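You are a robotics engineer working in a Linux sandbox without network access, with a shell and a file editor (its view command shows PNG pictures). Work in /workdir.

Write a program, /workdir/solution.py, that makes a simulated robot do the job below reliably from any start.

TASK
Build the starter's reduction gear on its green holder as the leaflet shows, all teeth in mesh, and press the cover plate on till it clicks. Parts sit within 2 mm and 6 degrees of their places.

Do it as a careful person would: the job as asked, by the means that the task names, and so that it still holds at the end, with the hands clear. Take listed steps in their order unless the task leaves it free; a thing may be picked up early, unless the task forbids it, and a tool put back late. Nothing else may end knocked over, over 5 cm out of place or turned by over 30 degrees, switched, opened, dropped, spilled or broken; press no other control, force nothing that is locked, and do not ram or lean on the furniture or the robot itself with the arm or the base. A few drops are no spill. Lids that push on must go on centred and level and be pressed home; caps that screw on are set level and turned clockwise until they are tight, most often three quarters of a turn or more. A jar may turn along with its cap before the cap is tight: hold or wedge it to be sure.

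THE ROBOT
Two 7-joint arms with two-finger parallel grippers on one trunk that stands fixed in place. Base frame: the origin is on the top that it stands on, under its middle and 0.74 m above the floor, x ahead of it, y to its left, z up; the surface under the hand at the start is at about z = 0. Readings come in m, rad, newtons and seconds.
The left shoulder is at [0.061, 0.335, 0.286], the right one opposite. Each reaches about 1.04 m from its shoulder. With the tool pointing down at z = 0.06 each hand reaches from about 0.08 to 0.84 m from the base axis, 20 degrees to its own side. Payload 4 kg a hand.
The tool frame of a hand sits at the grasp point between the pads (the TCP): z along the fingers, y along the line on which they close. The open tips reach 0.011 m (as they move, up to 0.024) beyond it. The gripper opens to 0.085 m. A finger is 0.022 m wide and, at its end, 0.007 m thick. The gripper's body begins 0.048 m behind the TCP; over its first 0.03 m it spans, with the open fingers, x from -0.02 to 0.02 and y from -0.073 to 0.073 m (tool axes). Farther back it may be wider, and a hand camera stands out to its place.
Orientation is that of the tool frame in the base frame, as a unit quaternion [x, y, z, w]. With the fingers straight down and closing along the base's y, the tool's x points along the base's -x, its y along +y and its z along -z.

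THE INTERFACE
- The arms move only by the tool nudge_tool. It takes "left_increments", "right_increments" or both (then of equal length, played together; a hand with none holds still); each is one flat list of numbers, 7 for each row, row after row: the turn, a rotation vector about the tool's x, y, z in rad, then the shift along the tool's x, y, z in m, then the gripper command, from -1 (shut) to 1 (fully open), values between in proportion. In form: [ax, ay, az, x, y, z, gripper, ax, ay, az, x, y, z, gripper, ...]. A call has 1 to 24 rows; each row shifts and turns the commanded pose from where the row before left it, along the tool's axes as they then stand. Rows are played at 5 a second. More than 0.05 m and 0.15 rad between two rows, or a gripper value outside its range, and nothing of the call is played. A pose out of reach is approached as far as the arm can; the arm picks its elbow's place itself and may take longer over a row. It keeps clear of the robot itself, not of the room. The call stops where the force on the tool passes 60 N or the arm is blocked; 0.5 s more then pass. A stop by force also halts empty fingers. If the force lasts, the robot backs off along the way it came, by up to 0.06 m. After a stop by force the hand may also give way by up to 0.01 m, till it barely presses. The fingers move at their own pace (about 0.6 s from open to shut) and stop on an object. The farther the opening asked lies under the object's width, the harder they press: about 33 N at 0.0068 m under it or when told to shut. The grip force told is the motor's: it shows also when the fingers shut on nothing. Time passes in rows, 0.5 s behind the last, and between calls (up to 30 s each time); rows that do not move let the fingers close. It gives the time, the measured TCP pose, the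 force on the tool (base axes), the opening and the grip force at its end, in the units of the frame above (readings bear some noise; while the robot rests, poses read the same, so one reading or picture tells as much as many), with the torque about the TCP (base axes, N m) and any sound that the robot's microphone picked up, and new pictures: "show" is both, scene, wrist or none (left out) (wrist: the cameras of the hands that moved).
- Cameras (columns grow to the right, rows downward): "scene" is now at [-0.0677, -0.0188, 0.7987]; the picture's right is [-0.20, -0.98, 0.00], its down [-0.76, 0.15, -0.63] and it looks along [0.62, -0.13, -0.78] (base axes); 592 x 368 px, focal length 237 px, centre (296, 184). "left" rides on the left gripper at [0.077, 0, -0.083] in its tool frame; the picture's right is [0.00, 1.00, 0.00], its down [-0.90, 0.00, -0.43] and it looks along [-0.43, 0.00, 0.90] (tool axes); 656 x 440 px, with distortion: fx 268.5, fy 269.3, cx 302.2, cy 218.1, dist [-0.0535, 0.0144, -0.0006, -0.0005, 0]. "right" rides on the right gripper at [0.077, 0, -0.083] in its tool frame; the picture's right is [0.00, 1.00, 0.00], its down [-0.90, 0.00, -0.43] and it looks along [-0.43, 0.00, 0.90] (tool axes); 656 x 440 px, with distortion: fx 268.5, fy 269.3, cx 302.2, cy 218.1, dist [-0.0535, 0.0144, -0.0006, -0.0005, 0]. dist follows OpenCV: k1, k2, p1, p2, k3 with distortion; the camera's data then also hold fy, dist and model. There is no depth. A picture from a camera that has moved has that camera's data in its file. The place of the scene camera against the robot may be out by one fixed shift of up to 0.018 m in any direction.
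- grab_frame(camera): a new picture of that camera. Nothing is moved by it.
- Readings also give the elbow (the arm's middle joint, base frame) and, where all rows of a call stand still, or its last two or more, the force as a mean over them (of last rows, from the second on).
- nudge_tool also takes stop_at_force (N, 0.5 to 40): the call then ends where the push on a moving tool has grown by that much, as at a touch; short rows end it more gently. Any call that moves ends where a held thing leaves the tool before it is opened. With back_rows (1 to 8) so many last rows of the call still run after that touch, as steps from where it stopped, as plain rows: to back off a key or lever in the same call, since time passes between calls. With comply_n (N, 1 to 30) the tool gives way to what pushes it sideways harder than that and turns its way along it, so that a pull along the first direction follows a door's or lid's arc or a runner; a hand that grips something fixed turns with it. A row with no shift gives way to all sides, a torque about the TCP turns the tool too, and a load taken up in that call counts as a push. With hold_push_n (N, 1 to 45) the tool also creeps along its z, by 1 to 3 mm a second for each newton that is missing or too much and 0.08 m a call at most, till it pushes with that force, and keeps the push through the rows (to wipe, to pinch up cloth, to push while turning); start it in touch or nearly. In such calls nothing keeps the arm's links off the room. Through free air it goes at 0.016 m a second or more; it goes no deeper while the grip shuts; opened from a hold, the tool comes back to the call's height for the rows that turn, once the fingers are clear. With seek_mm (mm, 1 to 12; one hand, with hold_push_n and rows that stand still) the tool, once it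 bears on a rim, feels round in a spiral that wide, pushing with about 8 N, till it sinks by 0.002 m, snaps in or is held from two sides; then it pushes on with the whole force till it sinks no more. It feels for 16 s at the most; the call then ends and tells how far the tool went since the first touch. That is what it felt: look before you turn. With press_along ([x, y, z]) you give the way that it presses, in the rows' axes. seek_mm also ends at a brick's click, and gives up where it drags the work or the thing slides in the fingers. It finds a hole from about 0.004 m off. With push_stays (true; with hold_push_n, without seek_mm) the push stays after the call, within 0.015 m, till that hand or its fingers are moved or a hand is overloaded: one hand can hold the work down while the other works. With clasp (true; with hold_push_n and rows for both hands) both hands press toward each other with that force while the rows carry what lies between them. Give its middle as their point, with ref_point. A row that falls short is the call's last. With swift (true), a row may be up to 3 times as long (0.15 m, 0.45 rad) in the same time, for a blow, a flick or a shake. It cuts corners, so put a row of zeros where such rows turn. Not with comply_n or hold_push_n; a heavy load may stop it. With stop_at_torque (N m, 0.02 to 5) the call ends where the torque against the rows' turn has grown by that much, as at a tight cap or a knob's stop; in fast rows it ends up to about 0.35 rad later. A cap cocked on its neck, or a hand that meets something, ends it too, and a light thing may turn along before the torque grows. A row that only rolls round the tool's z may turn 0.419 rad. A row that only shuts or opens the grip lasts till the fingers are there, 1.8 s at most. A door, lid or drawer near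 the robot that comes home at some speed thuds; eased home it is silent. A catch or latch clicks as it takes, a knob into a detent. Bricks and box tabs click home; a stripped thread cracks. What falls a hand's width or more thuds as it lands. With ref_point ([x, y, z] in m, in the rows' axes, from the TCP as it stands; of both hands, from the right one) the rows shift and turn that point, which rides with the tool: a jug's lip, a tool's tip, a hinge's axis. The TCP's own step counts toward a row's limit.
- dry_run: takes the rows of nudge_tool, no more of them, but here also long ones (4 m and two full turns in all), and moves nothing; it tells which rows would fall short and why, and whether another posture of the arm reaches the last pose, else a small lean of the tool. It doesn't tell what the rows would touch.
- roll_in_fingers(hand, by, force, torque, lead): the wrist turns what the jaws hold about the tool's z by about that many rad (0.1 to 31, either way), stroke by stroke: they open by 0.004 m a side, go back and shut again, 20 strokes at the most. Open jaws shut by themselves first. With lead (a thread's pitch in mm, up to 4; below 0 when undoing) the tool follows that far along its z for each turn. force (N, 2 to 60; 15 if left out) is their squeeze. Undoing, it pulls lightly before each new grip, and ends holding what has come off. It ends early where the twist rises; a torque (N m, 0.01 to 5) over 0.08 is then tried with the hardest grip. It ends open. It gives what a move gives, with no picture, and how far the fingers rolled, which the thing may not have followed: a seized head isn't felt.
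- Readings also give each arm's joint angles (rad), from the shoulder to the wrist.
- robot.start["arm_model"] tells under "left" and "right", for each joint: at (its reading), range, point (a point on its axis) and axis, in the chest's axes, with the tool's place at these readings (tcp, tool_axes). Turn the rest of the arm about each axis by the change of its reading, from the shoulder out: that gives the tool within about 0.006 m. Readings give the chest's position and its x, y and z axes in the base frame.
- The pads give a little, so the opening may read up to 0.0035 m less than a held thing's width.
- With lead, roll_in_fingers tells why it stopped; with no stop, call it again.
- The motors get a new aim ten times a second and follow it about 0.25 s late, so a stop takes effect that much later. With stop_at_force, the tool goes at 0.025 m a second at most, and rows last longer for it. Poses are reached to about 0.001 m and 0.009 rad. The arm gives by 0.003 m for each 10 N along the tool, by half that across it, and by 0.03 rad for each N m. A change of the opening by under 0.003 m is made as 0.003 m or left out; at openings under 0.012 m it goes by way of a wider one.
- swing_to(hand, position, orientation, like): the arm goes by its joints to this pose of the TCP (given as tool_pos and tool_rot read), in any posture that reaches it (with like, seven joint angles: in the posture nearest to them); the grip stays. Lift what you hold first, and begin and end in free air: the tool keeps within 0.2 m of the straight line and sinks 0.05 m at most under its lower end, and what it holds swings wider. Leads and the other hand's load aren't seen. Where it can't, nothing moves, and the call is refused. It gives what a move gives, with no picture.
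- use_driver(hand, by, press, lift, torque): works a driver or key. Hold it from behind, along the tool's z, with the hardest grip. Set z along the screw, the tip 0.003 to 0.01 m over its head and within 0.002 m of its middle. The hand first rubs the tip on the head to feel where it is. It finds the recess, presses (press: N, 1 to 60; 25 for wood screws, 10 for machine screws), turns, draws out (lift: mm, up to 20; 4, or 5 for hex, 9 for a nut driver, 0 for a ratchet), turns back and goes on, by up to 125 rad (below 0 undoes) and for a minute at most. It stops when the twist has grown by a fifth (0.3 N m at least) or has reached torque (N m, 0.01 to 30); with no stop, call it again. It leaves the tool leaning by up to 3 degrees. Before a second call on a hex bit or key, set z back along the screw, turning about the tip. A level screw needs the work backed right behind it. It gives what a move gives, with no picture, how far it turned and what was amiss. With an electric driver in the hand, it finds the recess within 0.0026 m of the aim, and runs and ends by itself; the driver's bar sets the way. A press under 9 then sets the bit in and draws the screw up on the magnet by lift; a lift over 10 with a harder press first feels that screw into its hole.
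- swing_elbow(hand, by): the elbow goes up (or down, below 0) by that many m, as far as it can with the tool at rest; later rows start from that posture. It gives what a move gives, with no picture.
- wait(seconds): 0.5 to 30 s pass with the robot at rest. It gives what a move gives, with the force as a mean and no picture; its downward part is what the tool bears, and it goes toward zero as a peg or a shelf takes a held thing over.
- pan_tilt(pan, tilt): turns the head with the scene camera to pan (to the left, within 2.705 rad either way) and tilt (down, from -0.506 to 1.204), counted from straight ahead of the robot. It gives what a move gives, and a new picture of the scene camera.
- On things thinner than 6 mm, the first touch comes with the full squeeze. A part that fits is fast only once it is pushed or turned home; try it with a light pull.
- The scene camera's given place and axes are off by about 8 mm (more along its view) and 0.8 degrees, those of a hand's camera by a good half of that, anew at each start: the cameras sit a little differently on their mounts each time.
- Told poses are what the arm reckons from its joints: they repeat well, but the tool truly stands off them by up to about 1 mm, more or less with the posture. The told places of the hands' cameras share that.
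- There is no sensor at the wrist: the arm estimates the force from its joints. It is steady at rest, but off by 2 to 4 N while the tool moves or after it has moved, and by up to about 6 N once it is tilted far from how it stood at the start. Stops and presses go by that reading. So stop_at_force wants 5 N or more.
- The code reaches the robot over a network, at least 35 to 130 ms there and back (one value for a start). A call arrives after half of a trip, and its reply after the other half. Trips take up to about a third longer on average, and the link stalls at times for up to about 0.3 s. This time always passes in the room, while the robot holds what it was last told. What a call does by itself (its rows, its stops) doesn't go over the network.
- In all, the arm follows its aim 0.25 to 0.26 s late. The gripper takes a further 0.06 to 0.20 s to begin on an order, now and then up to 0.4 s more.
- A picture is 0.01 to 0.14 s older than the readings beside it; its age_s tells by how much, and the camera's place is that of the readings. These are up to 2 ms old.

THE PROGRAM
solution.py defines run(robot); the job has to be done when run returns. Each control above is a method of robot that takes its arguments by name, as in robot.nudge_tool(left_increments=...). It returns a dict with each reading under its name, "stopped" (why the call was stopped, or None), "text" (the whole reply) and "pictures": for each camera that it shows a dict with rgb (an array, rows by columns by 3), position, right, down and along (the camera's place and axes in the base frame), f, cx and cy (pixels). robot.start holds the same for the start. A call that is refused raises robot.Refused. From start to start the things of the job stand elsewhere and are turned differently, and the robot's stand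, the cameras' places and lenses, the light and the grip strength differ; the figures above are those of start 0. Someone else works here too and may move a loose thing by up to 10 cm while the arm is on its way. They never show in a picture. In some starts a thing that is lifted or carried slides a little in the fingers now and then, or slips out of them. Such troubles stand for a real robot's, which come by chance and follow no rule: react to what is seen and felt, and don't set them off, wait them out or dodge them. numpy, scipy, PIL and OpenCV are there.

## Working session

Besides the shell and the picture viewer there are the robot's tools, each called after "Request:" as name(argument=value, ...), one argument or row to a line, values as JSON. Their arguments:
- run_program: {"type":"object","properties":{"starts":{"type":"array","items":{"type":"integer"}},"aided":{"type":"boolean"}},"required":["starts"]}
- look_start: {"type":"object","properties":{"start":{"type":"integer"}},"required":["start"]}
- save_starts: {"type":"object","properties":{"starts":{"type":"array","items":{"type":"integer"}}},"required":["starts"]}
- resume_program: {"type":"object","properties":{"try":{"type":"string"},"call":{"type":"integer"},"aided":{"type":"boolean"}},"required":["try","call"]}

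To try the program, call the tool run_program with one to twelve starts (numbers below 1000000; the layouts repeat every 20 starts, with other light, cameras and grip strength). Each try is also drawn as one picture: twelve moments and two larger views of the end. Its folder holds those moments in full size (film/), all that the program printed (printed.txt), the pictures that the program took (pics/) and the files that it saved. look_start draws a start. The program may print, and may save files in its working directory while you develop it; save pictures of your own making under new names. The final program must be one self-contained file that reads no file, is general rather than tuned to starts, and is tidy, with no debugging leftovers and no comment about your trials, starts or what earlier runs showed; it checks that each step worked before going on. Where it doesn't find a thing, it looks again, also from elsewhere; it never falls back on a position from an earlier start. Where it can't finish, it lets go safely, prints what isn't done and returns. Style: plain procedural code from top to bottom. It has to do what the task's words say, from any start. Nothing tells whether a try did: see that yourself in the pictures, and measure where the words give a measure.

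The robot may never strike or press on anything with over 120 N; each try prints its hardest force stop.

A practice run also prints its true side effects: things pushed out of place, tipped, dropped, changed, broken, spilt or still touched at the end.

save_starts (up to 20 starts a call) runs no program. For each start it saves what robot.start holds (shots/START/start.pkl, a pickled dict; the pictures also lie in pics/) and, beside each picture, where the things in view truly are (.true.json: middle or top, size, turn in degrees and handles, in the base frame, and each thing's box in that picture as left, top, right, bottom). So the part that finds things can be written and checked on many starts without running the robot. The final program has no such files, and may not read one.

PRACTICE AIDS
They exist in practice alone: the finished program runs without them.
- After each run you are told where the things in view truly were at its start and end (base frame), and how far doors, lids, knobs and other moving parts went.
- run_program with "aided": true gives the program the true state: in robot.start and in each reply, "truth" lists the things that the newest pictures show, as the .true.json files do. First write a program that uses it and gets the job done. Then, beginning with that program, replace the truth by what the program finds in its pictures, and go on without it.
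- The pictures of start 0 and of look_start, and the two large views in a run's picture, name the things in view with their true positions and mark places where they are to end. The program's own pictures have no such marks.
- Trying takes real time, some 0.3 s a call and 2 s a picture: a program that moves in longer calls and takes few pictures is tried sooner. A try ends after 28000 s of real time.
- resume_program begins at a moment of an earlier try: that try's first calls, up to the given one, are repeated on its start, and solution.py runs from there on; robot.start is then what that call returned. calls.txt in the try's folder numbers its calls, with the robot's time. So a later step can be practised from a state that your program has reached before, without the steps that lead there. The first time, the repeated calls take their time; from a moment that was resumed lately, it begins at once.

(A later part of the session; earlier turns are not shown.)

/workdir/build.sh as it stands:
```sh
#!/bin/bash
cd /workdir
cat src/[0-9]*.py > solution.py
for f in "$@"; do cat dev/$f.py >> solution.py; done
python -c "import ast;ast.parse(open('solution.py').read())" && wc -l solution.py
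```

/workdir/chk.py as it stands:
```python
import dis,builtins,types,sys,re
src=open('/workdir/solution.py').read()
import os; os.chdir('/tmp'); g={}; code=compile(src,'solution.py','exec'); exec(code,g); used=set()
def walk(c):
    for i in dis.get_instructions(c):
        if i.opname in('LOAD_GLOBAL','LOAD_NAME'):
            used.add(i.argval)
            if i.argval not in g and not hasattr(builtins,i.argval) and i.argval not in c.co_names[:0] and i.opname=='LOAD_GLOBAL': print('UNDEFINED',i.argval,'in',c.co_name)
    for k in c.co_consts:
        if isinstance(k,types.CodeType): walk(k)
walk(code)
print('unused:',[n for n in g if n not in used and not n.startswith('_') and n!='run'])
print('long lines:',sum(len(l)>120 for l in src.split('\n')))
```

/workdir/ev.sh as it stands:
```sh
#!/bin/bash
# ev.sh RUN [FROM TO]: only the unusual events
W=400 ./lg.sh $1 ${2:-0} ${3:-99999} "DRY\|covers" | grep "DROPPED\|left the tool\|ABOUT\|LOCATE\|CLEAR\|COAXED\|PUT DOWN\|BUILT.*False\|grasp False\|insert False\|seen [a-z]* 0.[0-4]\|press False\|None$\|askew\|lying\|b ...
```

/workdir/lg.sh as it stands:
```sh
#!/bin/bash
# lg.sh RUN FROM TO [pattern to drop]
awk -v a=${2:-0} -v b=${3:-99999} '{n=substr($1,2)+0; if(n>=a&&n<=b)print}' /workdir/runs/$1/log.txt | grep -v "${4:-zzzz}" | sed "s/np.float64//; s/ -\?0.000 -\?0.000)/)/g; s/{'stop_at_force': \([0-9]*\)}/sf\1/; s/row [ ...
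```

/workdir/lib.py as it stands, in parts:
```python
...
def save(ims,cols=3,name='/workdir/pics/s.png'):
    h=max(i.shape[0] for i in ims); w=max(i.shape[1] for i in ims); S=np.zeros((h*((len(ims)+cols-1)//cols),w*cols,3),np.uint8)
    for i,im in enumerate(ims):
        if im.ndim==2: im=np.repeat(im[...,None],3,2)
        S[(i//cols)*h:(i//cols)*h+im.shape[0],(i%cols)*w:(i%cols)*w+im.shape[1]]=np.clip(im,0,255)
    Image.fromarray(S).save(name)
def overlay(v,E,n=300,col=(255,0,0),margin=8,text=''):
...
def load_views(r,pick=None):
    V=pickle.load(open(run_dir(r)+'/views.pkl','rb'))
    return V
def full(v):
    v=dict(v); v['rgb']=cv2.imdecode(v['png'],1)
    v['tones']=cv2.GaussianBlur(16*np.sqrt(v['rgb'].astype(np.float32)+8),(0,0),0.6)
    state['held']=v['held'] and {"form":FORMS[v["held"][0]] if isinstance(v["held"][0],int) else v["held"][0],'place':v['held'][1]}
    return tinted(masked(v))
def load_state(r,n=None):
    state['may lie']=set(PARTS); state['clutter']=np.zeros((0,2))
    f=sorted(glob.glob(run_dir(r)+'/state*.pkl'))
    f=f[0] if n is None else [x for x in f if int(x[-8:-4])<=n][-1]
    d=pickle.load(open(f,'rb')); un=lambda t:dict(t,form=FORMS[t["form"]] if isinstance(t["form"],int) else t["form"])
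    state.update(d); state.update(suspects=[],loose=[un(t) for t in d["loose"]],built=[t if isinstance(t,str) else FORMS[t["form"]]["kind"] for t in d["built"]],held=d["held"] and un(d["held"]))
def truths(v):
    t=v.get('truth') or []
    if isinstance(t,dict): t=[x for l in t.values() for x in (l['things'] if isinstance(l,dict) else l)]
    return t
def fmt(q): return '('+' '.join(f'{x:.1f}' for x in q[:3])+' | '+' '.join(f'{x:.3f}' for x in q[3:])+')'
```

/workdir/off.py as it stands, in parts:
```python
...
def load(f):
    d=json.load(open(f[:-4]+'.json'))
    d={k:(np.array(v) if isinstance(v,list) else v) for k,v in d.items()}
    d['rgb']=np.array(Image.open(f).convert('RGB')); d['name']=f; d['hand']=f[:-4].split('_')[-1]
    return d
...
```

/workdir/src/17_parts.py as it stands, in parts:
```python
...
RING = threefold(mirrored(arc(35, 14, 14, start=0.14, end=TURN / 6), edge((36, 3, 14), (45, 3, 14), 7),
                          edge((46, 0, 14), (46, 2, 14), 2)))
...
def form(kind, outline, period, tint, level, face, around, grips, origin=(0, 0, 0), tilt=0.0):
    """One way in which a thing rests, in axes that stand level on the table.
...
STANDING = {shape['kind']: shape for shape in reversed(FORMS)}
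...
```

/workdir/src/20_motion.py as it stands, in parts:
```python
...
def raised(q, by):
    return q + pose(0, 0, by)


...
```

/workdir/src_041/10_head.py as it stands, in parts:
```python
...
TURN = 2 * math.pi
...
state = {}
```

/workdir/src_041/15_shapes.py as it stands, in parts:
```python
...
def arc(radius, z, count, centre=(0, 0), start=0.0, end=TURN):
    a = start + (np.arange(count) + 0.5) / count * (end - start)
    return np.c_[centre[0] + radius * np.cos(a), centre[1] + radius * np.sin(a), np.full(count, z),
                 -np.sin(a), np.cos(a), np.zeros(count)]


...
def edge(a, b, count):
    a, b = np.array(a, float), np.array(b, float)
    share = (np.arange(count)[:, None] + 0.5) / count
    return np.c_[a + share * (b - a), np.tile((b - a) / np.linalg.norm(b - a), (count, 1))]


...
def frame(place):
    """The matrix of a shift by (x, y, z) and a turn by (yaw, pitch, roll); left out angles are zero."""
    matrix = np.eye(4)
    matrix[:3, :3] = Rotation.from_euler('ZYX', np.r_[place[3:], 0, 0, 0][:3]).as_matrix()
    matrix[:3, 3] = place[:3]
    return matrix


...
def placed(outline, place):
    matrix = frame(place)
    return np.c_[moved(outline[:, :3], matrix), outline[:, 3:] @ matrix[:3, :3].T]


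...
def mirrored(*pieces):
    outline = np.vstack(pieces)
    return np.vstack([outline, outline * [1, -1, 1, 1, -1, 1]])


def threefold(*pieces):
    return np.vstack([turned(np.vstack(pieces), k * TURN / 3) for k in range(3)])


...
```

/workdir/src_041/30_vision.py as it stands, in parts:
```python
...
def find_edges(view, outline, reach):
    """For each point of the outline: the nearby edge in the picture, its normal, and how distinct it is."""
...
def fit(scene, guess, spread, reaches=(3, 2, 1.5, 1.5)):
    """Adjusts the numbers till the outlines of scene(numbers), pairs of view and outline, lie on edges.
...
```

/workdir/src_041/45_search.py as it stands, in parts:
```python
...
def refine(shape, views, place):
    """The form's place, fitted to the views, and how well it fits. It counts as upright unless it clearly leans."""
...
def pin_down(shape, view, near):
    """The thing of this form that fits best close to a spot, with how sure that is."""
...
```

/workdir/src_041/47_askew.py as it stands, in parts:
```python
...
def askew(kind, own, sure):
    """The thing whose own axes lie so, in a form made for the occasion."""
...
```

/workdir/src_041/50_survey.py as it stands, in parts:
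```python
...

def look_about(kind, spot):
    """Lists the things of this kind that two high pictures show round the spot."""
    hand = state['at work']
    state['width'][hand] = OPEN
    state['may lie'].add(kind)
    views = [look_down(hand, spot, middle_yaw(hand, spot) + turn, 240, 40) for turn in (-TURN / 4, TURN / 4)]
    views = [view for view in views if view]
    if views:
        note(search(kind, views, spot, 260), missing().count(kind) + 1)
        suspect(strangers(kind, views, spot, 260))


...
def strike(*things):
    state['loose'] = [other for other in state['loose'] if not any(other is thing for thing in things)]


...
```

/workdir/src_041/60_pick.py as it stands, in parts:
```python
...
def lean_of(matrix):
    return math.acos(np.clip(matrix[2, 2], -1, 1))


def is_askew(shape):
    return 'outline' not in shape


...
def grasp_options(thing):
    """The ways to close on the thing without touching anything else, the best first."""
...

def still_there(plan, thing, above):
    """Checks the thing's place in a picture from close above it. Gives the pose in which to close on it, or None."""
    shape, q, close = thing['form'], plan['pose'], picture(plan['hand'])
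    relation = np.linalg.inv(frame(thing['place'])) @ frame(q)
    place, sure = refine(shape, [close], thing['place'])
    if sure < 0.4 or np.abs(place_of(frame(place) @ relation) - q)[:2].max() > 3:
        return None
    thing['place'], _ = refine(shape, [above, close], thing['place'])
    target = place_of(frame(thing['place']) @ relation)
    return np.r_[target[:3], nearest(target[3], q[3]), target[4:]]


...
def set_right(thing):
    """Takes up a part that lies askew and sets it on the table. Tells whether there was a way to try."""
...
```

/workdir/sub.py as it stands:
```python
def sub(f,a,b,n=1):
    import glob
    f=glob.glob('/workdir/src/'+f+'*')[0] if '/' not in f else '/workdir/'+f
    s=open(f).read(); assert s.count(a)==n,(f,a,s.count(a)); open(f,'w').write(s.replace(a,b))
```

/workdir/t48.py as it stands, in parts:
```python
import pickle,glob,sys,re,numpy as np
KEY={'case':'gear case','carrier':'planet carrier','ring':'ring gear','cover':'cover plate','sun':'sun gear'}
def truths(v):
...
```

```bash
cd /workdir && for s in 53 54 55 56 57 59 60 61; do echo "== $s $(tail -1 runs/041_start$s/printed.txt) $(wc -l < runs/041_start$s/calls.txt)"; W=120 ./ev.sh 041_start$s | grep -v "revisit.*-> (\|choose damper-lying (\|ABOUT\|choose carrier-lying (" | head -24; done
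```

```text
== 53 The gear is built and its cover has clicked on. 588
[70] DROPPED case seat (302 160 167 | -1.015) w 0.0
[78] LOCATE case 0.05 [327.47 144.14 87.06] tilt 106 TRUE []
[78] CLEAR False
[159] DROPPED damper seat (362 -243 142 | -3.330) w 0.0
[464] DROPPED planet seat (310 52 140 | 1.568) w 16.1
[472] LOCATE planet 0.25 [345.15 71.38 78.32] tilt 86 TRUE [([0.347, 0.076, 0.083], 0), ([0.375, 0.061, 0.083], 0)]
[472] CLEAR False
[520] DROPPED sun grasp (453 251 116 | 2.444) w 11.7
[552] DROPPED cover grasp (247 -273 36 | 1.038) w 23.9
== 54 The gear is built and its cover has clicked on. 777
[66] DROPPED case grasp (326 197 64 | -2.163) w 8.1
[86] insert False (-4 4 29 | -0.011 -0.002 0.023)
[95] PUT DOWN None
[137] DROPPED carrier grasp (298 66 87 | -3.934) w 43.7
[145] LOCATE carrier 0.04 [351.67 19 98.07] tilt 163 TRUE [([0.299, 0.065, 0.04], 0)]
[145] CLEAR False
[195] DROPPED damper seat (289 -75 143 | -1.629) w 0.0
[203] LOCATE damper 0.13 [327.54 20.89 72.61] tilt 71 TRUE []
[203] CLEAR False
[293] PUT DOWN None
[345] DROPPED ring seat (363 82 134 | 2.342) w 62.9
[356] LOCATE ring 0.04 [341.32 75.14 118.07] tilt 83 TRUE []
[356] CLEAR False
[441] DROPPED bush grasp (240 -298 101 | 1.748) w 3.7
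[533] play move l (226 -188 95 | 1.678) w 15 SLIP
[555] DROPPED planet seat (296 -25 141 | 3.546) w 16.1
[563] LOCATE planet 0.14 [346.28 22.06 85.07] tilt 66 TRUE []
[563] CLEAR False
[652] DROPPED planet seat (404 -104 141 | -3.160) w 16.1
[663] LOCATE planet 0.09 [377.49 2.11 85.77] tilt 87 TRUE [([0.367, -0.006, 0.083], 0), ([0.365, 0.027, 0.083], 0)]
[663] CLEAR False
== 55 The gear is built and its cover has clicked on. 587
[262] PUT DOWN None
[396] DROPPED planet grasp (217 -152 38 | 1.218) w 16.0
[485] play move l (216 -150 95 | 2.967) w 16 SLIP
== 56 The gear is built and its cover has clicked on. 783
[296] grasp False w 23 None
[375] STOCK False
[375] sun(353,154)0.65 cover(395,-166)0.84 bush(288,-70)0.51 bush-lying(355,137)0.45 planet(220,-157)0.99 planet(502,49)
[389] DROPPED bush seat (348 -56 141 | 0.350) w 3.2
[401] LOCATE bush 0.10 [303.69 -54.76 71.15] tilt 72 TRUE [([0.375, -0.04, 0.083], 0), ([0.293, -0.079, 0.005], 90), ([0
[401] CLEAR False
[410] choose bush-lying (left, (282 -86 26 | 3.747 0.800 0.000), 2, 12.0, 24.0, deep 2.0)
[415] choose bush-lying (left, (285 -83 27 | 3.668 0.600 0.000), 2, 12.0, 24.0, deep 2.6)
[431] PUT DOWN None
[432] choose bush-lying (left, (177 -239 26 | 0.785 0.800 -0.000), 1, 11.0, 23.0, deep 2.0)
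[435] choose bush-lying (left, (179 -241 26 | 0.781 0.800 0.000), 1, 11.0, 23.0, deep 2.0)
[443] play move l (178 -241 136 | 0.800 0.796 -0.000) w 2 SLIP
[451] choose bush-lying (left, (229 -180 28 | 2.415 0.300 0.000), 2, 12.0, 24.0, deep 4.0)
[454] choose bush-lying (left, (228 -179 27 | 2.438 0.300 0.000), 2, 12.0, 24.0, deep 4.0)
[471] PUT DOWN None
[472] choose bush-lying (left, (177 -239 26 | 0.785 0.800 -0.000), 1, 11.0, 23.0, deep 2.0)
[475] choose bush-lying (left, (179 -241 26 | 0.783 0.800 -0.000), 1, 11.0, 23.0, deep 2.0)
[492] PUT DOWN None
[569] DROPPED planet seat (424 12 140 | 0.743) w 16.0
[577] LOCATE planet 0.06 [372.55 -43.88 91.75] tilt 83 TRUE [([0.376, -0.04, 0.083], 0)]
[577] CLEAR False
[685] play move l (394 -165 147 | 1.040) w 23 SLIP
[693] LOCATE cover 0.03 [ 387.61 -113.15 87.33] tilt 75 TRUE []
[693] CLEAR False
== 57 The gear is built and its cover has clicked on. 735
[47] case(290,191)0.90 carrier-lying(290,116)0.52 ring(192,48)0.89 sun(425,263)0.72 sun(369,432)0.60 cover(156,-194)0.88
[65] DROPPED case grasp (262 218 65 | -2.294) w 8.1
[71] play move r (349 46 114 | -2.917) w 0 sf6 the held thing left the tool; the commanded pose is now the 
[74] insert False (0 0 21 | 0.002)
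[82] LOCATE case 0.43 [355.03 20.18 94.16] tilt 163 TRUE [([0.363, 0.015, 0.079], 16)]
[83] choose case-askew (right, (351 12 122 | -1.450 1.015 0.197), 1, (32.0), np.float64(44.1), deep 10.4)
[90] grasp False w 44 None
[97] LOCATE case 0.57 [356.04 15.41 78.47] tilt 16 TRUE [([0.363, 0.015, 0.079], 16)]
[98] choose case-askew (right, (389 17 118 | -1.820 -0.222 0.150), 1, (8.0), np.float64(21.6), deep 9.9)
[115] PUT DOWN [169.01 220.07 26.31]
[130] LOCATE case 0.07 [413.56 17.29 149.54] tilt 57 TRUE []
[130] CLEAR False
[206] DROPPED carrier seat (294 103 154 | -0.756 -0.056 -0.001) w 44.1
[215] LOCATE carrier 0.05 [360.32 18.45 106.71] tilt 167 TRUE []
[215] CLEAR False
[532] play move r (356 -162 142 | -2.947) w 16 SLIP
[663] DROPPED sun seat (402 178 160 | 3.491) w 3.5
== 59 The gear is built and its cover has clicked on. 513
[219] DROPPED ring grasp (263 316 93 | -2.351) w 62.4
== 60 The gear is built and its cover has clicked on. 746
[100] play move l (503 296 190 | 3.817) w 43 SLIP
[156] DROPPED damper seat (284 -57 143 | 1.490) w 0.0
[164] LOCATE damper 0.12 [328.48 -28.45 75.06] tilt 104 TRUE []
[164] CLEAR False
[237] choose damper-blank (left, (147 -70 28 | -0.196 0.800 -0.000), 2, 15.2, 27.2, deep 6.5)
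[256] PUT DOWN None
[278] PUT DOWN None
[351] DROPPED bush grasp (369 -157 39 | 2.093) w 3.6
[359] LOCATE bush 0.00 [370.44 14.25 103.57] tilt 57 TRUE []
[359] CLEAR False
[477] DROPPED planet seat (386 -106 140 | 1.600) w 15.8
[485] LOCATE planet 0.13 [357.98 -22.35 80.78] tilt 66 TRUE []
[485] CLEAR False
[536] DROPPED planet seat (274 -183 141 | 2.033) w 15.8
[621] DROPPED sun seat (377 -3 160 | 2.784) w 3.2
[629] LOCATE sun 0.14 [353.14 -57.68 103.16] tilt 33 TRUE []
[629] CLEAR False
[635] choose sun-lying (left, (414 42 27 | 1.299), 2, 11.7, 23.7, deep 5.0)
[637] revisit sun-lying (416 51 -0 | 4.440) -> None
[643] choose sun-lying (left, (415 43 27 | 4.212), 2, 11.7, 23.7, deep 5.0)
[646] choose sun-lying (left, (414 41 27 | 4.442), 2, 11.7, 23.7, deep 5.0)
[662] PUT DOWN None
[663] choose sun-lying (left, (214 -214 26 | 3.142 0.800 0.000), 0, 11.7, 23.7, deep 2.2)
[666] choose sun-lying (left, (214 -214 26 | 3.172 0.800 0.000), 0, 11.7, 23.7, deep 2.2)
== 61 The gear is built and its cover has clicked on. 686
[69] DROPPED case seat (257 71 166 | -1.792) w 0.0
[86] grasp False w 20 None
[88] revisit case (252 94 -0 | 4.955) -> None
[139] DROPPED carrier seat (284 -21 190 | -2.386) w 43.9
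[147] LOCATE carrier 0.03 [352.74 -27.68 62.54] tilt 6 TRUE []
[147] CLEAR False
[230] DROPPED damper seat (437 -65 142 | -2.971) w 0.0
[238] LOCATE damper 0.21 [319.23 -39.08 92.51] tilt 124 TRUE [([0.314, -0.039, 0.085], 0)]
[238] CLEAR False
[294] PUT DOWN None
[314] PUT DOWN None
[492] STOCK False
[627] DROPPED sun grasp (461 160 116 | 3.144) w 12.1
```

```bash
cd /workdir && cat > t49.py <<'EOF'
from lib import *
r='041_start58'; load_state(r,446); V=load_views(r); ims=[]
FLIP=threefold(mirrored(arc(35, 14, 14, start=0.14, end=TURN / 6), edge((36, 3, 10), (45, 3, 10), 7), edge((46, 0, 10), (46, 2, 10), 2)))
print([(v['n'],v['who'][:2]) for v in V if 419<=v['n']<=460])
for v in V:
    if 419<=v['n']<=456 and (v['who'][0]=='still_there' or v['who'][2] in('fetch','look_about')):
        t=[t for t in truths(v) if t['name']=='ring gear']
        if not t: continue
        c=np.array(t[0]['centre'])*1000; w=full(v)
        th=pin_down(STANDING['ring'],w,np.r_[c[:2],0])
        res=[fit(lambda p:[(w,placed(o,p))],th['place'],[3,3,0.2,0.1,0,0])[1] for o in (RING,FLIP)]
        ims.append(overlay(w,placed(RING,th['place']),n=330,col=None,text=f"{v['n']} tilt {t[0]['tilt']} {res[0]:.2f} {res[1]:.2f}"))
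save(ims,4)
EOF
python t49.py
```

```text
[(419, ['look', 'look_down']), (421, ['look', 'look_down']), (423, ['look', 'look_down']), (425, ['look', 'look_down']), (428, ['look', 'look_down']), (432, ['still_there', 'grasp']), (443, ['look', 'look_down']), (446, ['look', 'look_down']), (450, ['look', 'look_down']), (454, ['still_there', 'grasp'])]
```

View /workdir/pics/s.png

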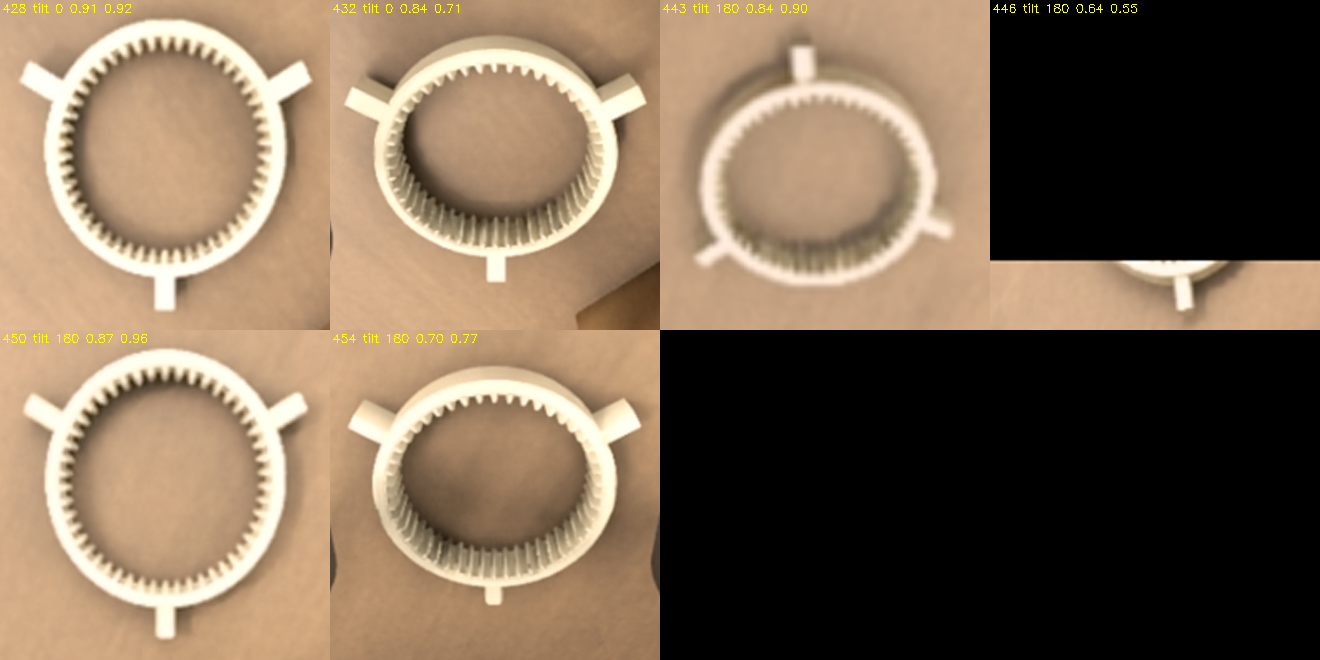

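```bash
cd /workdir && cat > t49.py <<'EOF'
from lib import *
from multiprocessing import Pool
LUGS=threefold(mirrored(edge((38,3,14),(45,3,14),7), edge((46,0,14),(46,2,14),3)))
def one(d):
    try: V=pickle.load(open(d+'/views.pkl','rb')); load_state(d[5:],200)
    except Exception as e: return []
    out=[]
    for v in V:
        if v['built']==5 and v['who'][0]=='still_there':
            t=[t for t in truths(v) if t['name']=='ring gear']
            if not t: continue
            c=np.array(t[0]['centre'])*1000; w=full(v)
            th=pin_down(STANDING['ring'],w,np.r_[c[:2],0])
            r=[]
            for low in (0,4):
                place,sure=fit(lambda p:[(w,placed(np.vstack([RING[np.hypot(*RING[:,:2].T)<35.5],LUGS-[0,0,low,0,0,0]]),p))],th['place'],[3,3,0.2,0.1,0,0])
                _,_,dist,seen=find_edges(w,placed(LUGS-[0,0,low,0,0,0],place),1.5)
                r+=[sure,dist[seen].mean()]
            s2=[find_edges(w,placed(LUGS-[0,0,low,0,0,0],th['place']),1.5)[2].mean() for low in (0,4)]
            out.append(f"{d[5:]} {v['n']} tilt {t[0]['tilt']} sure {r[0]:.2f} {r[2]:.2f} d {r[0]-r[2]:+.2f} | lugs {r[1]:.2f} {r[3]:.2f} d {r[1]-r[3]:+.2f} | same place {s2[0]:.2f} {s2[1]:.2f} d {s2[0]-s2[1]:+.2f}")
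    return out
with Pool(8) as p:
    for o in p.map(one,sorted(glob.glob('runs/03[12]*')+glob.glob('runs/04*'))):
        for l in o: print(l)
EOF
nproc; OMP_NUM_THREADS=1 python t49.py; sed -n 90,140p src/30_vision.py
```

```text
2
040_start40 360 tilt 0 sure 0.85 0.72 d +0.13 | lugs 0.92 0.63 d +0.28 | same place 0.92 0.55 d +0.37
040_start40 387 tilt 0 sure 0.85 0.72 d +0.13 | lugs 0.93 0.52 d +0.40 | same place 0.93 0.53 d +0.40
040_start41 351 tilt 0 sure 0.84 0.70 d +0.14 | lugs 0.90 0.50 d +0.40 | same place 0.90 0.50 d +0.40
040_start41 372 tilt 0 sure 0.83 0.79 d +0.05 | lugs 1.00 0.72 d +0.28 | same place 1.00 0.58 d +0.42
040_start44 278 tilt 0 sure 0.81 0.75 d +0.07 | lugs 0.90 0.68 d +0.22 | same place 0.90 0.47 d +0.43
040_start45 238 tilt 0 sure 0.81 0.70 d +0.11 | lugs 0.93 0.54 d +0.39 | same place 0.93 0.55 d +0.38
040_start46 269 tilt 0 sure 0.84 0.71 d +0.13 | lugs 0.91 0.55 d +0.35 | same place 0.91 0.46 d +0.44
040_start47 299 tilt 0 sure 0.83 0.76 d +0.07 | lugs 0.98 0.65 d +0.33 | same place 0.88 0.54 d +0.35
040_start48 360 tilt 0 sure 0.83 0.73 d +0.10 | lugs 1.00 0.57 d +0.43 | same place 1.00 0.52 d +0.48
040_start48 380 tilt 0 sure 0.83 0.72 d +0.11 | lugs 0.94 0.56 d +0.38 | same place 0.96 0.50 d +0.46
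040_start49 570 tilt 0 sure 0.86 0.72 d +0.14 | lugs 0.92 0.55 d +0.37 | same place 0.92 0.55 d +0.38
040_start49 587 tilt 0 sure 0.85 0.70 d +0.14 | lugs 0.92 0.56 d +0.36 | same place 0.92 0.56 d +0.36
040_start50 267 tilt 0 sure 0.82 0.71 d +0.11 | lugs 0.93 0.56 d +0.36 | same place 0.93 0.51 d +0.42
040_start51 318 tilt 0 sure 0.84 0.72 d +0.12 | lugs 0.91 0.55 d +0.35 | same place 0.91 0.52 d +0.39
040_start51 374 tilt 0 sure 0.84 0.74 d +0.11 | lugs 1.00 0.58 d +0.42 | same place 1.00 0.53 d +0.47
041_start52 412 tilt 0 sure 0.84 0.71 d +0.13 | lugs 0.91 0.56 d +0.35 | same place 0.91 0.55 d +0.36
041_start53 271 tilt 0 sure 0.83 0.74 d +0.09 | lugs 0.93 0.65 d +0.28 | same place 0.91 0.59 d +0.33
041_start54 338 tilt 0 sure 0.83 0.68 d +0.15 | lugs 0.90 0.47 d +0.43 | same place 0.90 0.47 d +0.43
041_start54 368 tilt 0 sure 0.81 0.74 d +0.07 | lugs 0.86 0.55 d +0.32 | same place 0.86 0.48 d +0.38
041_start55 249 tilt 0 sure 0.90 0.64 d +0.25 | lugs 1.00 0.48 d +0.52 | same place 1.00 0.48 d +0.52
041_start55 269 tilt 0 sure 0.85 0.75 d +0.10 | lugs 0.92 0.61 d +0.31 | same place 0.92 0.57 d +0.35
041_start56 229 tilt 0 sure 0.85 0.72 d +0.13 | lugs 0.92 0.56 d +0.36 | same place 0.92 0.57 d +0.35
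041_start57 376 tilt 0 sure 0.80 0.69 d +0.11 | lugs 0.90 0.52 d +0.38 | same place 0.91 0.53 d +0.39
041_start58 432 tilt 0 sure 0.82 0.70 d +0.12 | lugs 0.82 0.48 d +0.34 | same place 0.82 0.49 d +0.33
041_start58 454 tilt 180 sure 0.67 0.76 d -0.09 | lugs 0.36 0.70 d -0.34 | same place 0.36 0.70 d -0.34
041_start59 214 tilt 0 sure 0.86 0.76 d +0.11 | lugs 0.91 0.61 d +0.29 | same place 0.91 0.54 d +0.37
041_start59 232 tilt 0 sure 0.84 0.80 d +0.04 | lugs 0.93 0.73 d +0.20 | same place 0.94 0.58 d +0.36
041_start60 315 tilt 0 sure 0.85 0.71 d +0.14 | lugs 0.93 0.49 d +0.44 | same place 0.93 0.50 d +0.43
041_start61 355 tilt 0 sure 0.85 0.70 d +0.15 | lugs 0.91 0.53 d +0.39 | same place 0.91 0.53 d +0.39
041_start62 310 tilt 0 sure 0.83 0.73 d +0.10 | lugs 0.92 0.53 d +0.39 | same place 0.92 0.51 d +0.41
041_start62 331 tilt 0 sure 0.80 0.74 d +0.06 | lugs 0.91 0.55 d +0.37 | same place 0.90 0.57 d +0.34
041_start63 535 tilt 0 sure 0.80 0.67 d +0.13 | lugs 1.00 0.54 d +0.46 | same place 1.00 0.47 d +0.53
041_start63 555 tilt 0 sure 0.83 0.76 d +0.07 | lugs 0.92 0.69 d +0.23 | same place 0.93 0.51 d +0.43
041_start63 576 tilt 0 sure 0.81 0.73 d +0.08 | lugs 0.90 0.57 d +0.33 | same place 0.90 0.50 d +0.40
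def fit(scene, guess, spread, reaches=(3, 2, 1.5, 1.5)):
    """Adjusts the numbers till the outlines of scene(numbers), pairs of view and outline, lie on edges.

    The spread says how far each number may be from its guess. Gives the numbers, and the share of
    the outlines in sight that found its edges.
    """
    guess, spread = np.array(guess, float), np.array(spread, float)
    shift = np.zeros(len(guess))

    def misses(shift):
        pairs = scene(guess + shift * spread)
        return np.concatenate([np.sum((project(view, outline[:, :3]) - pixels) * normal, axis=1)
                               for (view, outline), (pixels, normal, _, _) in zip(pairs, found)])

    def softened(shift):
        miss = 4 * weights * misses(shift) / reach
        return np.r_[reach / 4 * np.sign(miss) * np.sqrt(np.log1p(miss * miss)), 0.3 * shift]

    for reach in reaches:
        found = [find_edges(view, outline, reach) for view, outline in scene(guess + shift * spread)]
        weights = np.concatenate([edges[2] for edges in found])
        shift = least_squares(softened, shift, max_nfev=6).x
    in_sight = sum(edges[3].sum() for edges in found)
    return guess + shift * spread, np.sum(weights * np.exp(-misses(shift) ** 2)) / max(in_sight, 0.3 * len(weights))


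def overhead(view, centre, half, z, cell, layer='tones'):
    """The level z of the picture as seen from above (x along the rows), and how well each cell is seen."""
    steps = np.arange(-half, half + cell / 2, cell)
    x, y = np.meshgrid(centre[0] + steps, centre[1] + steps, indexing='ij')
    points = np.stack([x, y, np.full_like(x, z)], axis=-1)
    pixels = project(view, points)
    steep = (view['eye'][2] - z) / np.linalg.norm(points - view['eye'], axis=-1)
    ahead = (points - view['eye']) @ view['axes'][:, 2] > 0.5 * np.linalg.norm(points - view['eye'], axis=-1)
    seen = sample(cv2.erode(view['clear'], np.ones((7, 7), np.uint8), borderValue=0), pixels, cv2.INTER_NEAREST)
    return sample(view[layer], pixels), (seen * ahead * np.maximum(steep - 0.55, 0)).astype(np.float32), points


def tinted(view):
    """Adds each pixel's warmth, greenness and lightness, counted from those of the table about it."""
    red, green, blue = np.moveaxis(2 * np.log(view['tones']), -1, 0)
    tints = np.stack([red - blue, green - (red + blue) / 2, green], axis=-1)
    image, weight, _ = overhead(dict(view, tints=tints), view['eye'], 250, 0, 6, 'tints')
    table = image[(weight > 0) & (image[..., 0] > 0.15) & (image[..., 0] < 0.72) & (image[..., 1] < 0.1)]
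    tints -= np.median(table, axis=0) if len(table) else np.float32([0.43, 0.03, 10.4])
    coarse = tints[::4, ::4]
    bare = (np.abs(coarse) < [0.17, 0.04, 0.5]).all(axis=2).astype(np.float32)
    drift = cv2.GaussianBlur(coarse * bare[..., None], (0, 0), 12)
    drift /= cv2.GaussianBlur(bare, (0, 0), 12)[..., None] + 0.03
    return dict(view, tints=tints - cv2.resize(drift, tints.shape[1::-1]))
```

```bash
cd /workdir && python - <<'EOF'
from sub import sub
sub('17', """RING = threefold(mirrored(arc(35, 14, 14, start=0.14, end=TURN / 6), edge((36, 3, 14), (45, 3, 14), 7),
                          edge((46, 0, 14), (46, 2, 14), 2)))
""", """RING_RIM = threefold(mirrored(arc(35, 14, 14, start=0.14, end=TURN / 6)))
LUGS = threefold(mirrored(edge((36, 3, 14), (45, 3, 14), 7), edge((46, 0, 14), (46, 2, 14), 2)))
""")
sub('17', "form('ring', [RING], TURN / 3", "form('ring', [RING_RIM, LUGS], TURN / 3")
sub('45', '''def tooth_angle(view, place):''', '''def is_upturned(view, place):
    """Whether a ring lies upside down: then a slanting view shows its lugs lower than its rim."""
    flush, sunk = (find_edges(view, placed(LUGS, raised(place, -by)), 1.5)[2].mean() for by in (0, 4))
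    return sunk > flush + 0.1


def tooth_angle(view, place):''')
sub('60', """        return None
    thing['place'], _ = refine(shape, [above, close], thing['place'])
""", """        return None
    if shape is STANDING['ring'] and is_upturned(close, place):
        thing.update(askew('ring', frame(place) @ frame([0, 0, 14, 0, 0, TURN / 2]), 1.0))
        return None
    thing['place'], _ = refine(shape, [above, close], thing['place'])
""")
sub('60', """                return plan
            tried = True
    strike(thing)
""", """                return plan
            if is_askew(thing['form']):
                strike(thing)
                set_right(thing)
                return None
            tried = True
    strike(thing)
""")
EOF
python chk.py; cat dev/resume.py dev/stop.py rs.sh resume.txt; cat > t50.py <<'EOF'
from lib import *
r='041_start58'; load_state(r,446); V=load_views(r)
for n,c in ((432,None),(454,(480,286))):
    w=full([v for v in V if v['n']==n][0]); t=[t for t in truths(w) if t['name']=='ring gear'][0]
    th=pin_down(STANDING['ring'],w,np.r_[np.array(t['centre'][:2])*1000,0]); print(n,is_upturned(w,th['place']))
thing=askew('ring', frame(th['place']) @ frame([0, 0, 14, 0, 0, TURN / 2]), 1.0)
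state['loose']=[t for t in state['loose'] if t['form']['kind']!='ring']
t0=time.time(); o=grasp_options(thing); print(len(o),time.time()-t0)
for p in o[:8]: print(p['hand'],fmt(p['pose']),p['width'],round(p['open'],1),round(p['cost'],2))
EOF
python t50.py
```

```text
unused: []
long lines: 16

def _unview(v):
    v=dict(v); v['rgb']=cv2.imdecode(v['png'],1)
    v['tones']=cv2.GaussianBlur(16*np.sqrt(v['rgb'].astype(np.float32)+8),(0,0),0.6)
    return tinted(masked(v))
def _resume(robot):
    _,path,*more=min((l.split() for l in open('/workdir/resume.txt')),key=lambda l:abs(float(l[0])-robot.start['time']))
    d=pickle.load(open(path,'rb')); un=lambda t:dict(t,form=FORMS[t['form']] if isinstance(t['form'],int) else t['form'])
    begin(robot); CALLS[0]=d['calls']
    state.update(d); state.update(loose=[un(t) for t in d['loose']],built=[t if isinstance(t,str) else FORMS[t['form']]['kind'] for t in d['built']],held=d['held'] and un(d['held']))
    if more and more[0]=='about': look_about(missing()[0],np.array([float(more[1]),float(more[2])]))
    elif more:
        V={v['n']:v for v in pickle.load(open(path[:-13]+'views.pkl','rb'))}; kind=missing()[0]
        if clear_gear(kind,[_unview(V[int(n)]) for n in more],False): state['built'].append(kind)
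    build(); leave_off(); report()
_run=_resume

_bi_stop=build_in; _left=[int(open('/workdir/stop.txt').read())]
def build_in(kind):
    if not _left[0]: return False
    _left[0]-=1
    return _bi_stop(kind)
#!/bin/bash
# rs.sh RUN CALL "MORE" [hooks]: build for resuming; MORE = reference view numbers, or "about X Y"
echo $(ls /workdir/runs/$1/state$(printf %04d $2).pkl) $3 > /workdir/resume.txt && cat /workdir/resume.txt && shift 3 && /workdir/build.sh log resume "$@"
290.2 /workdir/runs/035_start1/state0122.pkl about 206 191
247.7 /workdir/runs/031_start18/state0120.pkl about 166 -11
314.1 /workdir/runs/032_start27/state0144.pkl about 120 -60432 False
454 True
820 24.40924072265625
left (483.7 319.9 25.9 | 3.315 -0.821 0.000) 6.3 19.9 8.82
left (513.6 289.2 27.4 | 4.537 -0.748 0.000) 6.3 17.4 9.34
left (447.6 290.6 28.9 | 1.744 0.772 0.000) 6.3 18.2 9.55
left (449.8 295.6 26.2 | 4.537 -0.109 0.000) 6.3 19.5 9.61
left (458.3 312.0 30.3 | 4.188 -0.819 0.000) 6.3 19.0 9.83
left (513.7 289.8 28.3 | 1.395 0.693 0.000) 6.3 17.2 9.84
left (451.4 273.7 27.3 | 2.093 0.198 0.000) 6.3 17.1 10.01
left (458.6 312.5 30.9 | 4.188 -0.819 0.000) 6.3 20.0 10.06
```

```bash
cd /workdir && python - <<'EOF'
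from sub import sub
sub('60', """    if is_askew(shape):
        return 1, 0
""", """    if is_askew(shape):
        return 1 + (lean_of(own) > 2.2), 0
""")
EOF
cat >> t50.py <<'EOF'
print(sum(p['detour']==1 for p in o))
EOF
sed -i 's/round(p\[.cost.\],2))/round(p["cost"],2),p["detour"],np.linalg.norm((p["hover"]-p["pose"])[:3])-14)/' t50.py; python t50.py
```

```text
432 False
454 True
820 23.686366081237793
left (447.9 276.2 28.3 | 2.268 0.990 0.000) 6.3 17.4 10.34 1 5.179465130270547
left (448.0 279.6 25.5 | 2.093 0.981 0.000) 6.3 13.1 10.63 1 9.06249253326708
right (460.9 316.0 27.6 | -2.968 1.022 0.000) 6.3 18.2 10.89 1 4.346289545438221
left (502.4 313.5 29.0 | 2.093 0.967 -0.000) 6.3 14.6 11.09 1 5.198762451142823
left (445.9 283.4 28.3 | 2.093 1.035 0.000) 6.3 12.4 11.79 1 4.2387263742264985
left (447.8 284.8 25.7 | 4.537 1.004 0.000) 6.3 13.9 12.58 1 10.927905409346497
right (447.8 284.8 25.7 | -1.747 1.004 0.000) 6.3 13.9 13.21 1 10.927905409346497
left (485.6 320.3 25.1 | 0.173 1.072 -0.000) 6.3 17.3 13.41 1 9.249987895413891
31
```

```bash
cd /workdir && grep "^446 " runs/041_start58/calls.txt && echo "$(grep '^446 ' runs/041_start58/calls.txt | cut -d' ' -f2) /workdir/runs/041_start58/state0446.pkl" > resume.txt && echo 1 > stop.txt && ./build.sh log resume stop && cat resume.txt
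```

```text
446 865.4 s nudge_tool
1993 solution.py
865.4 /workdir/runs/041_start58/state0446.pkl
```

Request:
resume_program(
  try="041_start58",
  call=446,
  aided=true,
)

```text
start 58: the program ran to its end; ended at 1012 s after 73 calls; force stops 0; side effects: none; picture: runs/042_start58/film.png
truly, at the start (base frame, m): gear case middle [0.404, 0.206, 0.022], turned 167.0 degrees; planet carrier middle [0.34, 0.434, 0.04], turned 177.0 degrees; ring gear middle [0.613, 0.242, 0.007], turned 40.0 degrees; sun gear middle [0.498, 0.1, 0.08], turned -127.0 degrees; gear damper middle [0.248, 0.208, 0.007], turned -83.0 degrees; planet gear middle [0.292, -0.078, 0.006], turned -142.0 degrees; gear damper middle [0.215, 0.151, 0.007], turned -74.0 degrees; planet bush middle [0.197, -0.171, 0.006], turned 9.0 degrees; planet gear middle [0.226, -0.104, 0.006], turned 180.0 degrees; planet gear middle [0.406, -0.003, 0.006], turned -55.0 degrees; cover plate middle [-0.025, 0.182, 0.007], turned -122.0 degrees; gear leaflet middle [0.487, -0.119, 0.133], turned -134.0 degrees; wooden shaft block middle [0.522, 0.132, 0.032], turned -127.0 degrees; terminal cap middle [0.535, 0.455, 0.008], turned -135.0 degrees; blue regulator middle [0.617, 0.402, 0.01], turned -147.0 degrees; terminal bush middle [0.592, 0.455, 0.012], turned -135.0 degrees
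truly, at the end (base frame, m): gear case middle [0.3, 0.068, 0.07], turned -135.0 degrees; planet carrier middle [0.295, 0.072, 0.051], turned 168.0 degrees; ring gear middle [0.293, 0.068, 0.085], turned -15.0 degrees; sun gear middle [0.498, 0.1, 0.08], turned -127.0 degrees; gear damper middle [0.336, 0.084, 0.085], turned 15.0 degrees; planet gear middle [0.292, -0.078, 0.006], turned -142.0 degrees; gear damper middle [0.264, 0.103, 0.085], turned -46.0 degrees; planet bush middle [0.197, -0.171, 0.006], turned 9.0 degrees; planet gear middle [0.226, -0.104, 0.006], turned 180.0 degrees; gear damper middle [0.283, 0.031, 0.085], turned 74.0 degrees; planet bush middle [0.189, 0.184, 0.006], turned -11.0 degrees; planet gear middle [0.406, -0.003, 0.006], turned -55.0 degrees; cover plate middle [-0.025, 0.182, 0.007], turned -122.0 degrees; terminal bush middle [0.592, 0.455, 0.012], turned -135.0 degrees; blue regulator middle [0.617, 0.402, 0.01], turned -147.0 degrees; brush box middle [0.664, 0.451, 0.01], turned -120.0 degrees
Not done. Still to be built in: bush, bush, bush, planet, planet, planet, sun, cover.
```

```bash
cd /workdir; W=170 ./lg.sh 042_start58 0 9999 "DRY" | cut -c1-170; cat runs/041_start52/printed.txt; grep -il "side effect" -r runs/041_start52 runs/040_start49 2>/dev/null
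```

```text
[454] choose ring (left, (479.1 284.1 24.4 | 2.280), 0, 70.3, 82.3, deep 5.5)
[456] revisit ring (479.1 284.1 -0.4 | 0.185) -> (ring, (480.4 285.7 0.3 | 0.189), (0.87))
[457] choose ring (left, (480.4 285.7 25.0 | 2.284), 0, 70.3, 82.3, deep 5.5)
[460] move grasp l (480.8 285.6 44.5 | 2.288 0.002 -0.001) e (0.4 -0.1 -0.0 | 0.004 0.002 -0.001) F [0.2, -1.4, -2.1] w 82.4 sf12  
[460] refine 1 (0.2 -0.2 -1.1 | -0.013) 0.71
[462] grasp False w 82.4 None
[463] choose ring-askew (left, (447.9 274.7 28.3 | 2.271 0.990 0.000), 1, (6.3), np.float64(17.4), deep 5.2)
[466] move grasp l (447.9 273.8 47.3 | 2.266 0.991 -0.003) e (0.0 -0.9 -0.2 | -0.004 0.000 -0.003) F [2.0, 0.6, 2.5] w 16.8 sf12  
[467] move grasp l (448.0 274.6 27.8 | 2.266 0.991 -0.003) e (0.1 -0.1 -0.5 | -0.004 0.000 -0.003) F [1.2, 0.3, 3.0] w 16.8 sf9  
[470] grasp True w 6.7 (17.5 -32.0 -26.5 | -2.003 0.569 0.862)
[475] move put_down l (156.3 -30.0 46.7 | 2.355 -0.903 0.005) e (0.8 0.0 0.9 | -0.001 -0.003 0.005) F [2.6, -1.6, -1.7] w 6.7 sf9  
[476] move put_down l (156.1 -30.6 39.2 | 2.355 -0.904 0.003) e (0.6 -0.6 0.4 | -0.001 -0.004 0.003) F [3.9, -1.9, -0.3] w 6.7 sf6  
[480] PUT DOWN [159.    11.73  34.74]
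[489] ABOUT (159.0 11.7 34.7 | ) ring(177,-5)0.84  suspects 
[490] choose ring (left, (176.8 -5.5 24.7 | 3.314), 0, 70.3, 82.3, deep 5.5)
[492] revisit ring (176.8 -5.5 -0.0 | 1.220) -> (ring, (177.4 -5.0 -0.2 | 1.220), (0.91))
[493] choose ring (left, (177.4 -5.0 24.6 | 3.314), 0, 70.3, 82.3, deep 5.5)
[496] move grasp l (177.2 -4.7 43.8 | 3.312 0.002 0.002) e (-0.2 0.3 -0.3 | -0.002 0.002 0.002) F [1.7, -1.9, -0.3] w 84.7 sf12  
[496] refine 1 (0.9 -0.0 -0.6 | -0.002) 0.85
[496] refine 2 (0.2 -0.1 -1.1 | 0.000) 0.8
[497] move grasp l (177.1 -4.8 23.4 | 3.312 0.002 0.002) e (-0.6 0.3 -0.1 | -0.003 0.002 0.002) F [1.5, -0.7, 0.2] w 84.7 sf9  
[500] grasp True w 70.5 (-0.2 0.0 -24.8 | -2.094 -0.002 -0.003)
[508] move insert l (294.5 72.6 108.3 | 2.362 -0.004 -0.000) e (-0.0 -0.0 -0.3 | 0.005 -0.001 -0.000) F [1.1, 1.5, -0.6] w 70.5 sf6  
[508] insert True (-0.0 -0.0 6.2 | 0.005 -0.001 -0.000)
[512] move press_home l (294.8 72.0 122.7 | 2.362 -0.004 -0.000) e (0.2 -0.5 -0.1 | 0.003 -0.004 -0.000) F [1.5, 0.0, 0.0] w 58.3 sf8  
[513] move press_home l (294.4 72.1 111.3 | 2.362 -0.004 -0.000) e (-0.2 -0.4 4.5 | 0.003 -0.004 -0.000) F [0.8, 0.3, -0.4] w 58.9 sf7  TOUCH
[515] press True                                             
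[517] gear [ 0.03 -0.13  0.    0.  ] pin 0.312
[517] seen ring 1.00
[517] BUILT ring True real 864
Not done. Still to be built in: bush, planet, planet, planet, sun, cover.
```

```bash
cd /workdir && W=150 ./ev.sh 041_start63 | grep -v "revisit.*-> (" | head -70; echo; W=200 ./lg.sh 041_start56 283 330 "DRY\|move"
```

```text
[94] insert False (-0 -1 25 | 0.008)
[103] PUT DOWN None
[469] PUT DOWN [ 185.89 -299.03 3.69]
[476] ABOUT (185 -299 3 | ) damper(262,439)0.63 damper(186,-299)0.79 suspects (-34,-262)0.48 (-34,-499)0.42
[497] PUT DOWN None
[548] PUT DOWN None
[562] DROPPED ring seat (230 103 135 | -3.140) w 62.8
[569] ABOUT (230 103 135 | -3.140) ring(166,151)0.77 suspects 
[742] DROPPED planet grasp (264 -72 38 | -1.996) w 16.4
[750] LOCATE planet 0.03 [323.88 -37.59 82.62] tilt 84 TRUE [([0.372, 0.022, 0.083], 0)]
[750] CLEAR False
[755] ABOUT (264 -72 38 | -1.996) planet(263,-73)0.96 planet(381,107)0.83 suspects 
[821] revisit sun (352 363 -0 | 0.000) -> None
[821] ABOUT (352 363 -0 | 0.000) sun(473,227)0.62 suspects 

[288] choose bush (right, (260.0 -149.6 30.9 | -2.443), 0, 11.0, 23.0, deep 4.8)
[290] revisit bush (260.0 -149.6 -0.8 | 0.000) -> (bush, (260.4 -149.6 -0.5 | 0.000), (0.89))
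[291] choose bush (right, (260.4 -149.6 31.2 | -2.443), 0, 11.0, 23.0, deep 4.8)
[294] refine 1 (1.0 -0.3 0.0 | 0.000) 0.08
[296] grasp False w 23.7 None
[298] revisit bush (260.4 -149.6 -0.5 | 0.000) -> (bush, (181.0 -95.1 -0.5 | 0.000), (0.74))
[299] choose bush (right, (181.0 -95.1 31.2 | -2.443), 0, 11.0, 23.0, deep 4.8)
[301] revisit bush (181.0 -95.1 -0.5 | 0.000) -> (bush, (181.2 -94.9 -0.5 | 0.000), (0.85))
[302] choose bush (right, (181.2 -94.9 31.2 | -2.443), 0, 11.0, 23.0, deep 4.8)
[309] grasp True w 10.9 (-0.4 0.0 -31.7 | 2.443 -0.001 0.001)
[315] insert True (-0.1 0.3 8.6 | 0.002 0.001 0.000)
[322] press True                          
[324] gear [0.08 0.09 0.   0.  ] pin 0.014
[324] seen bush 1.00
[324] BUILT bush True real 926
```

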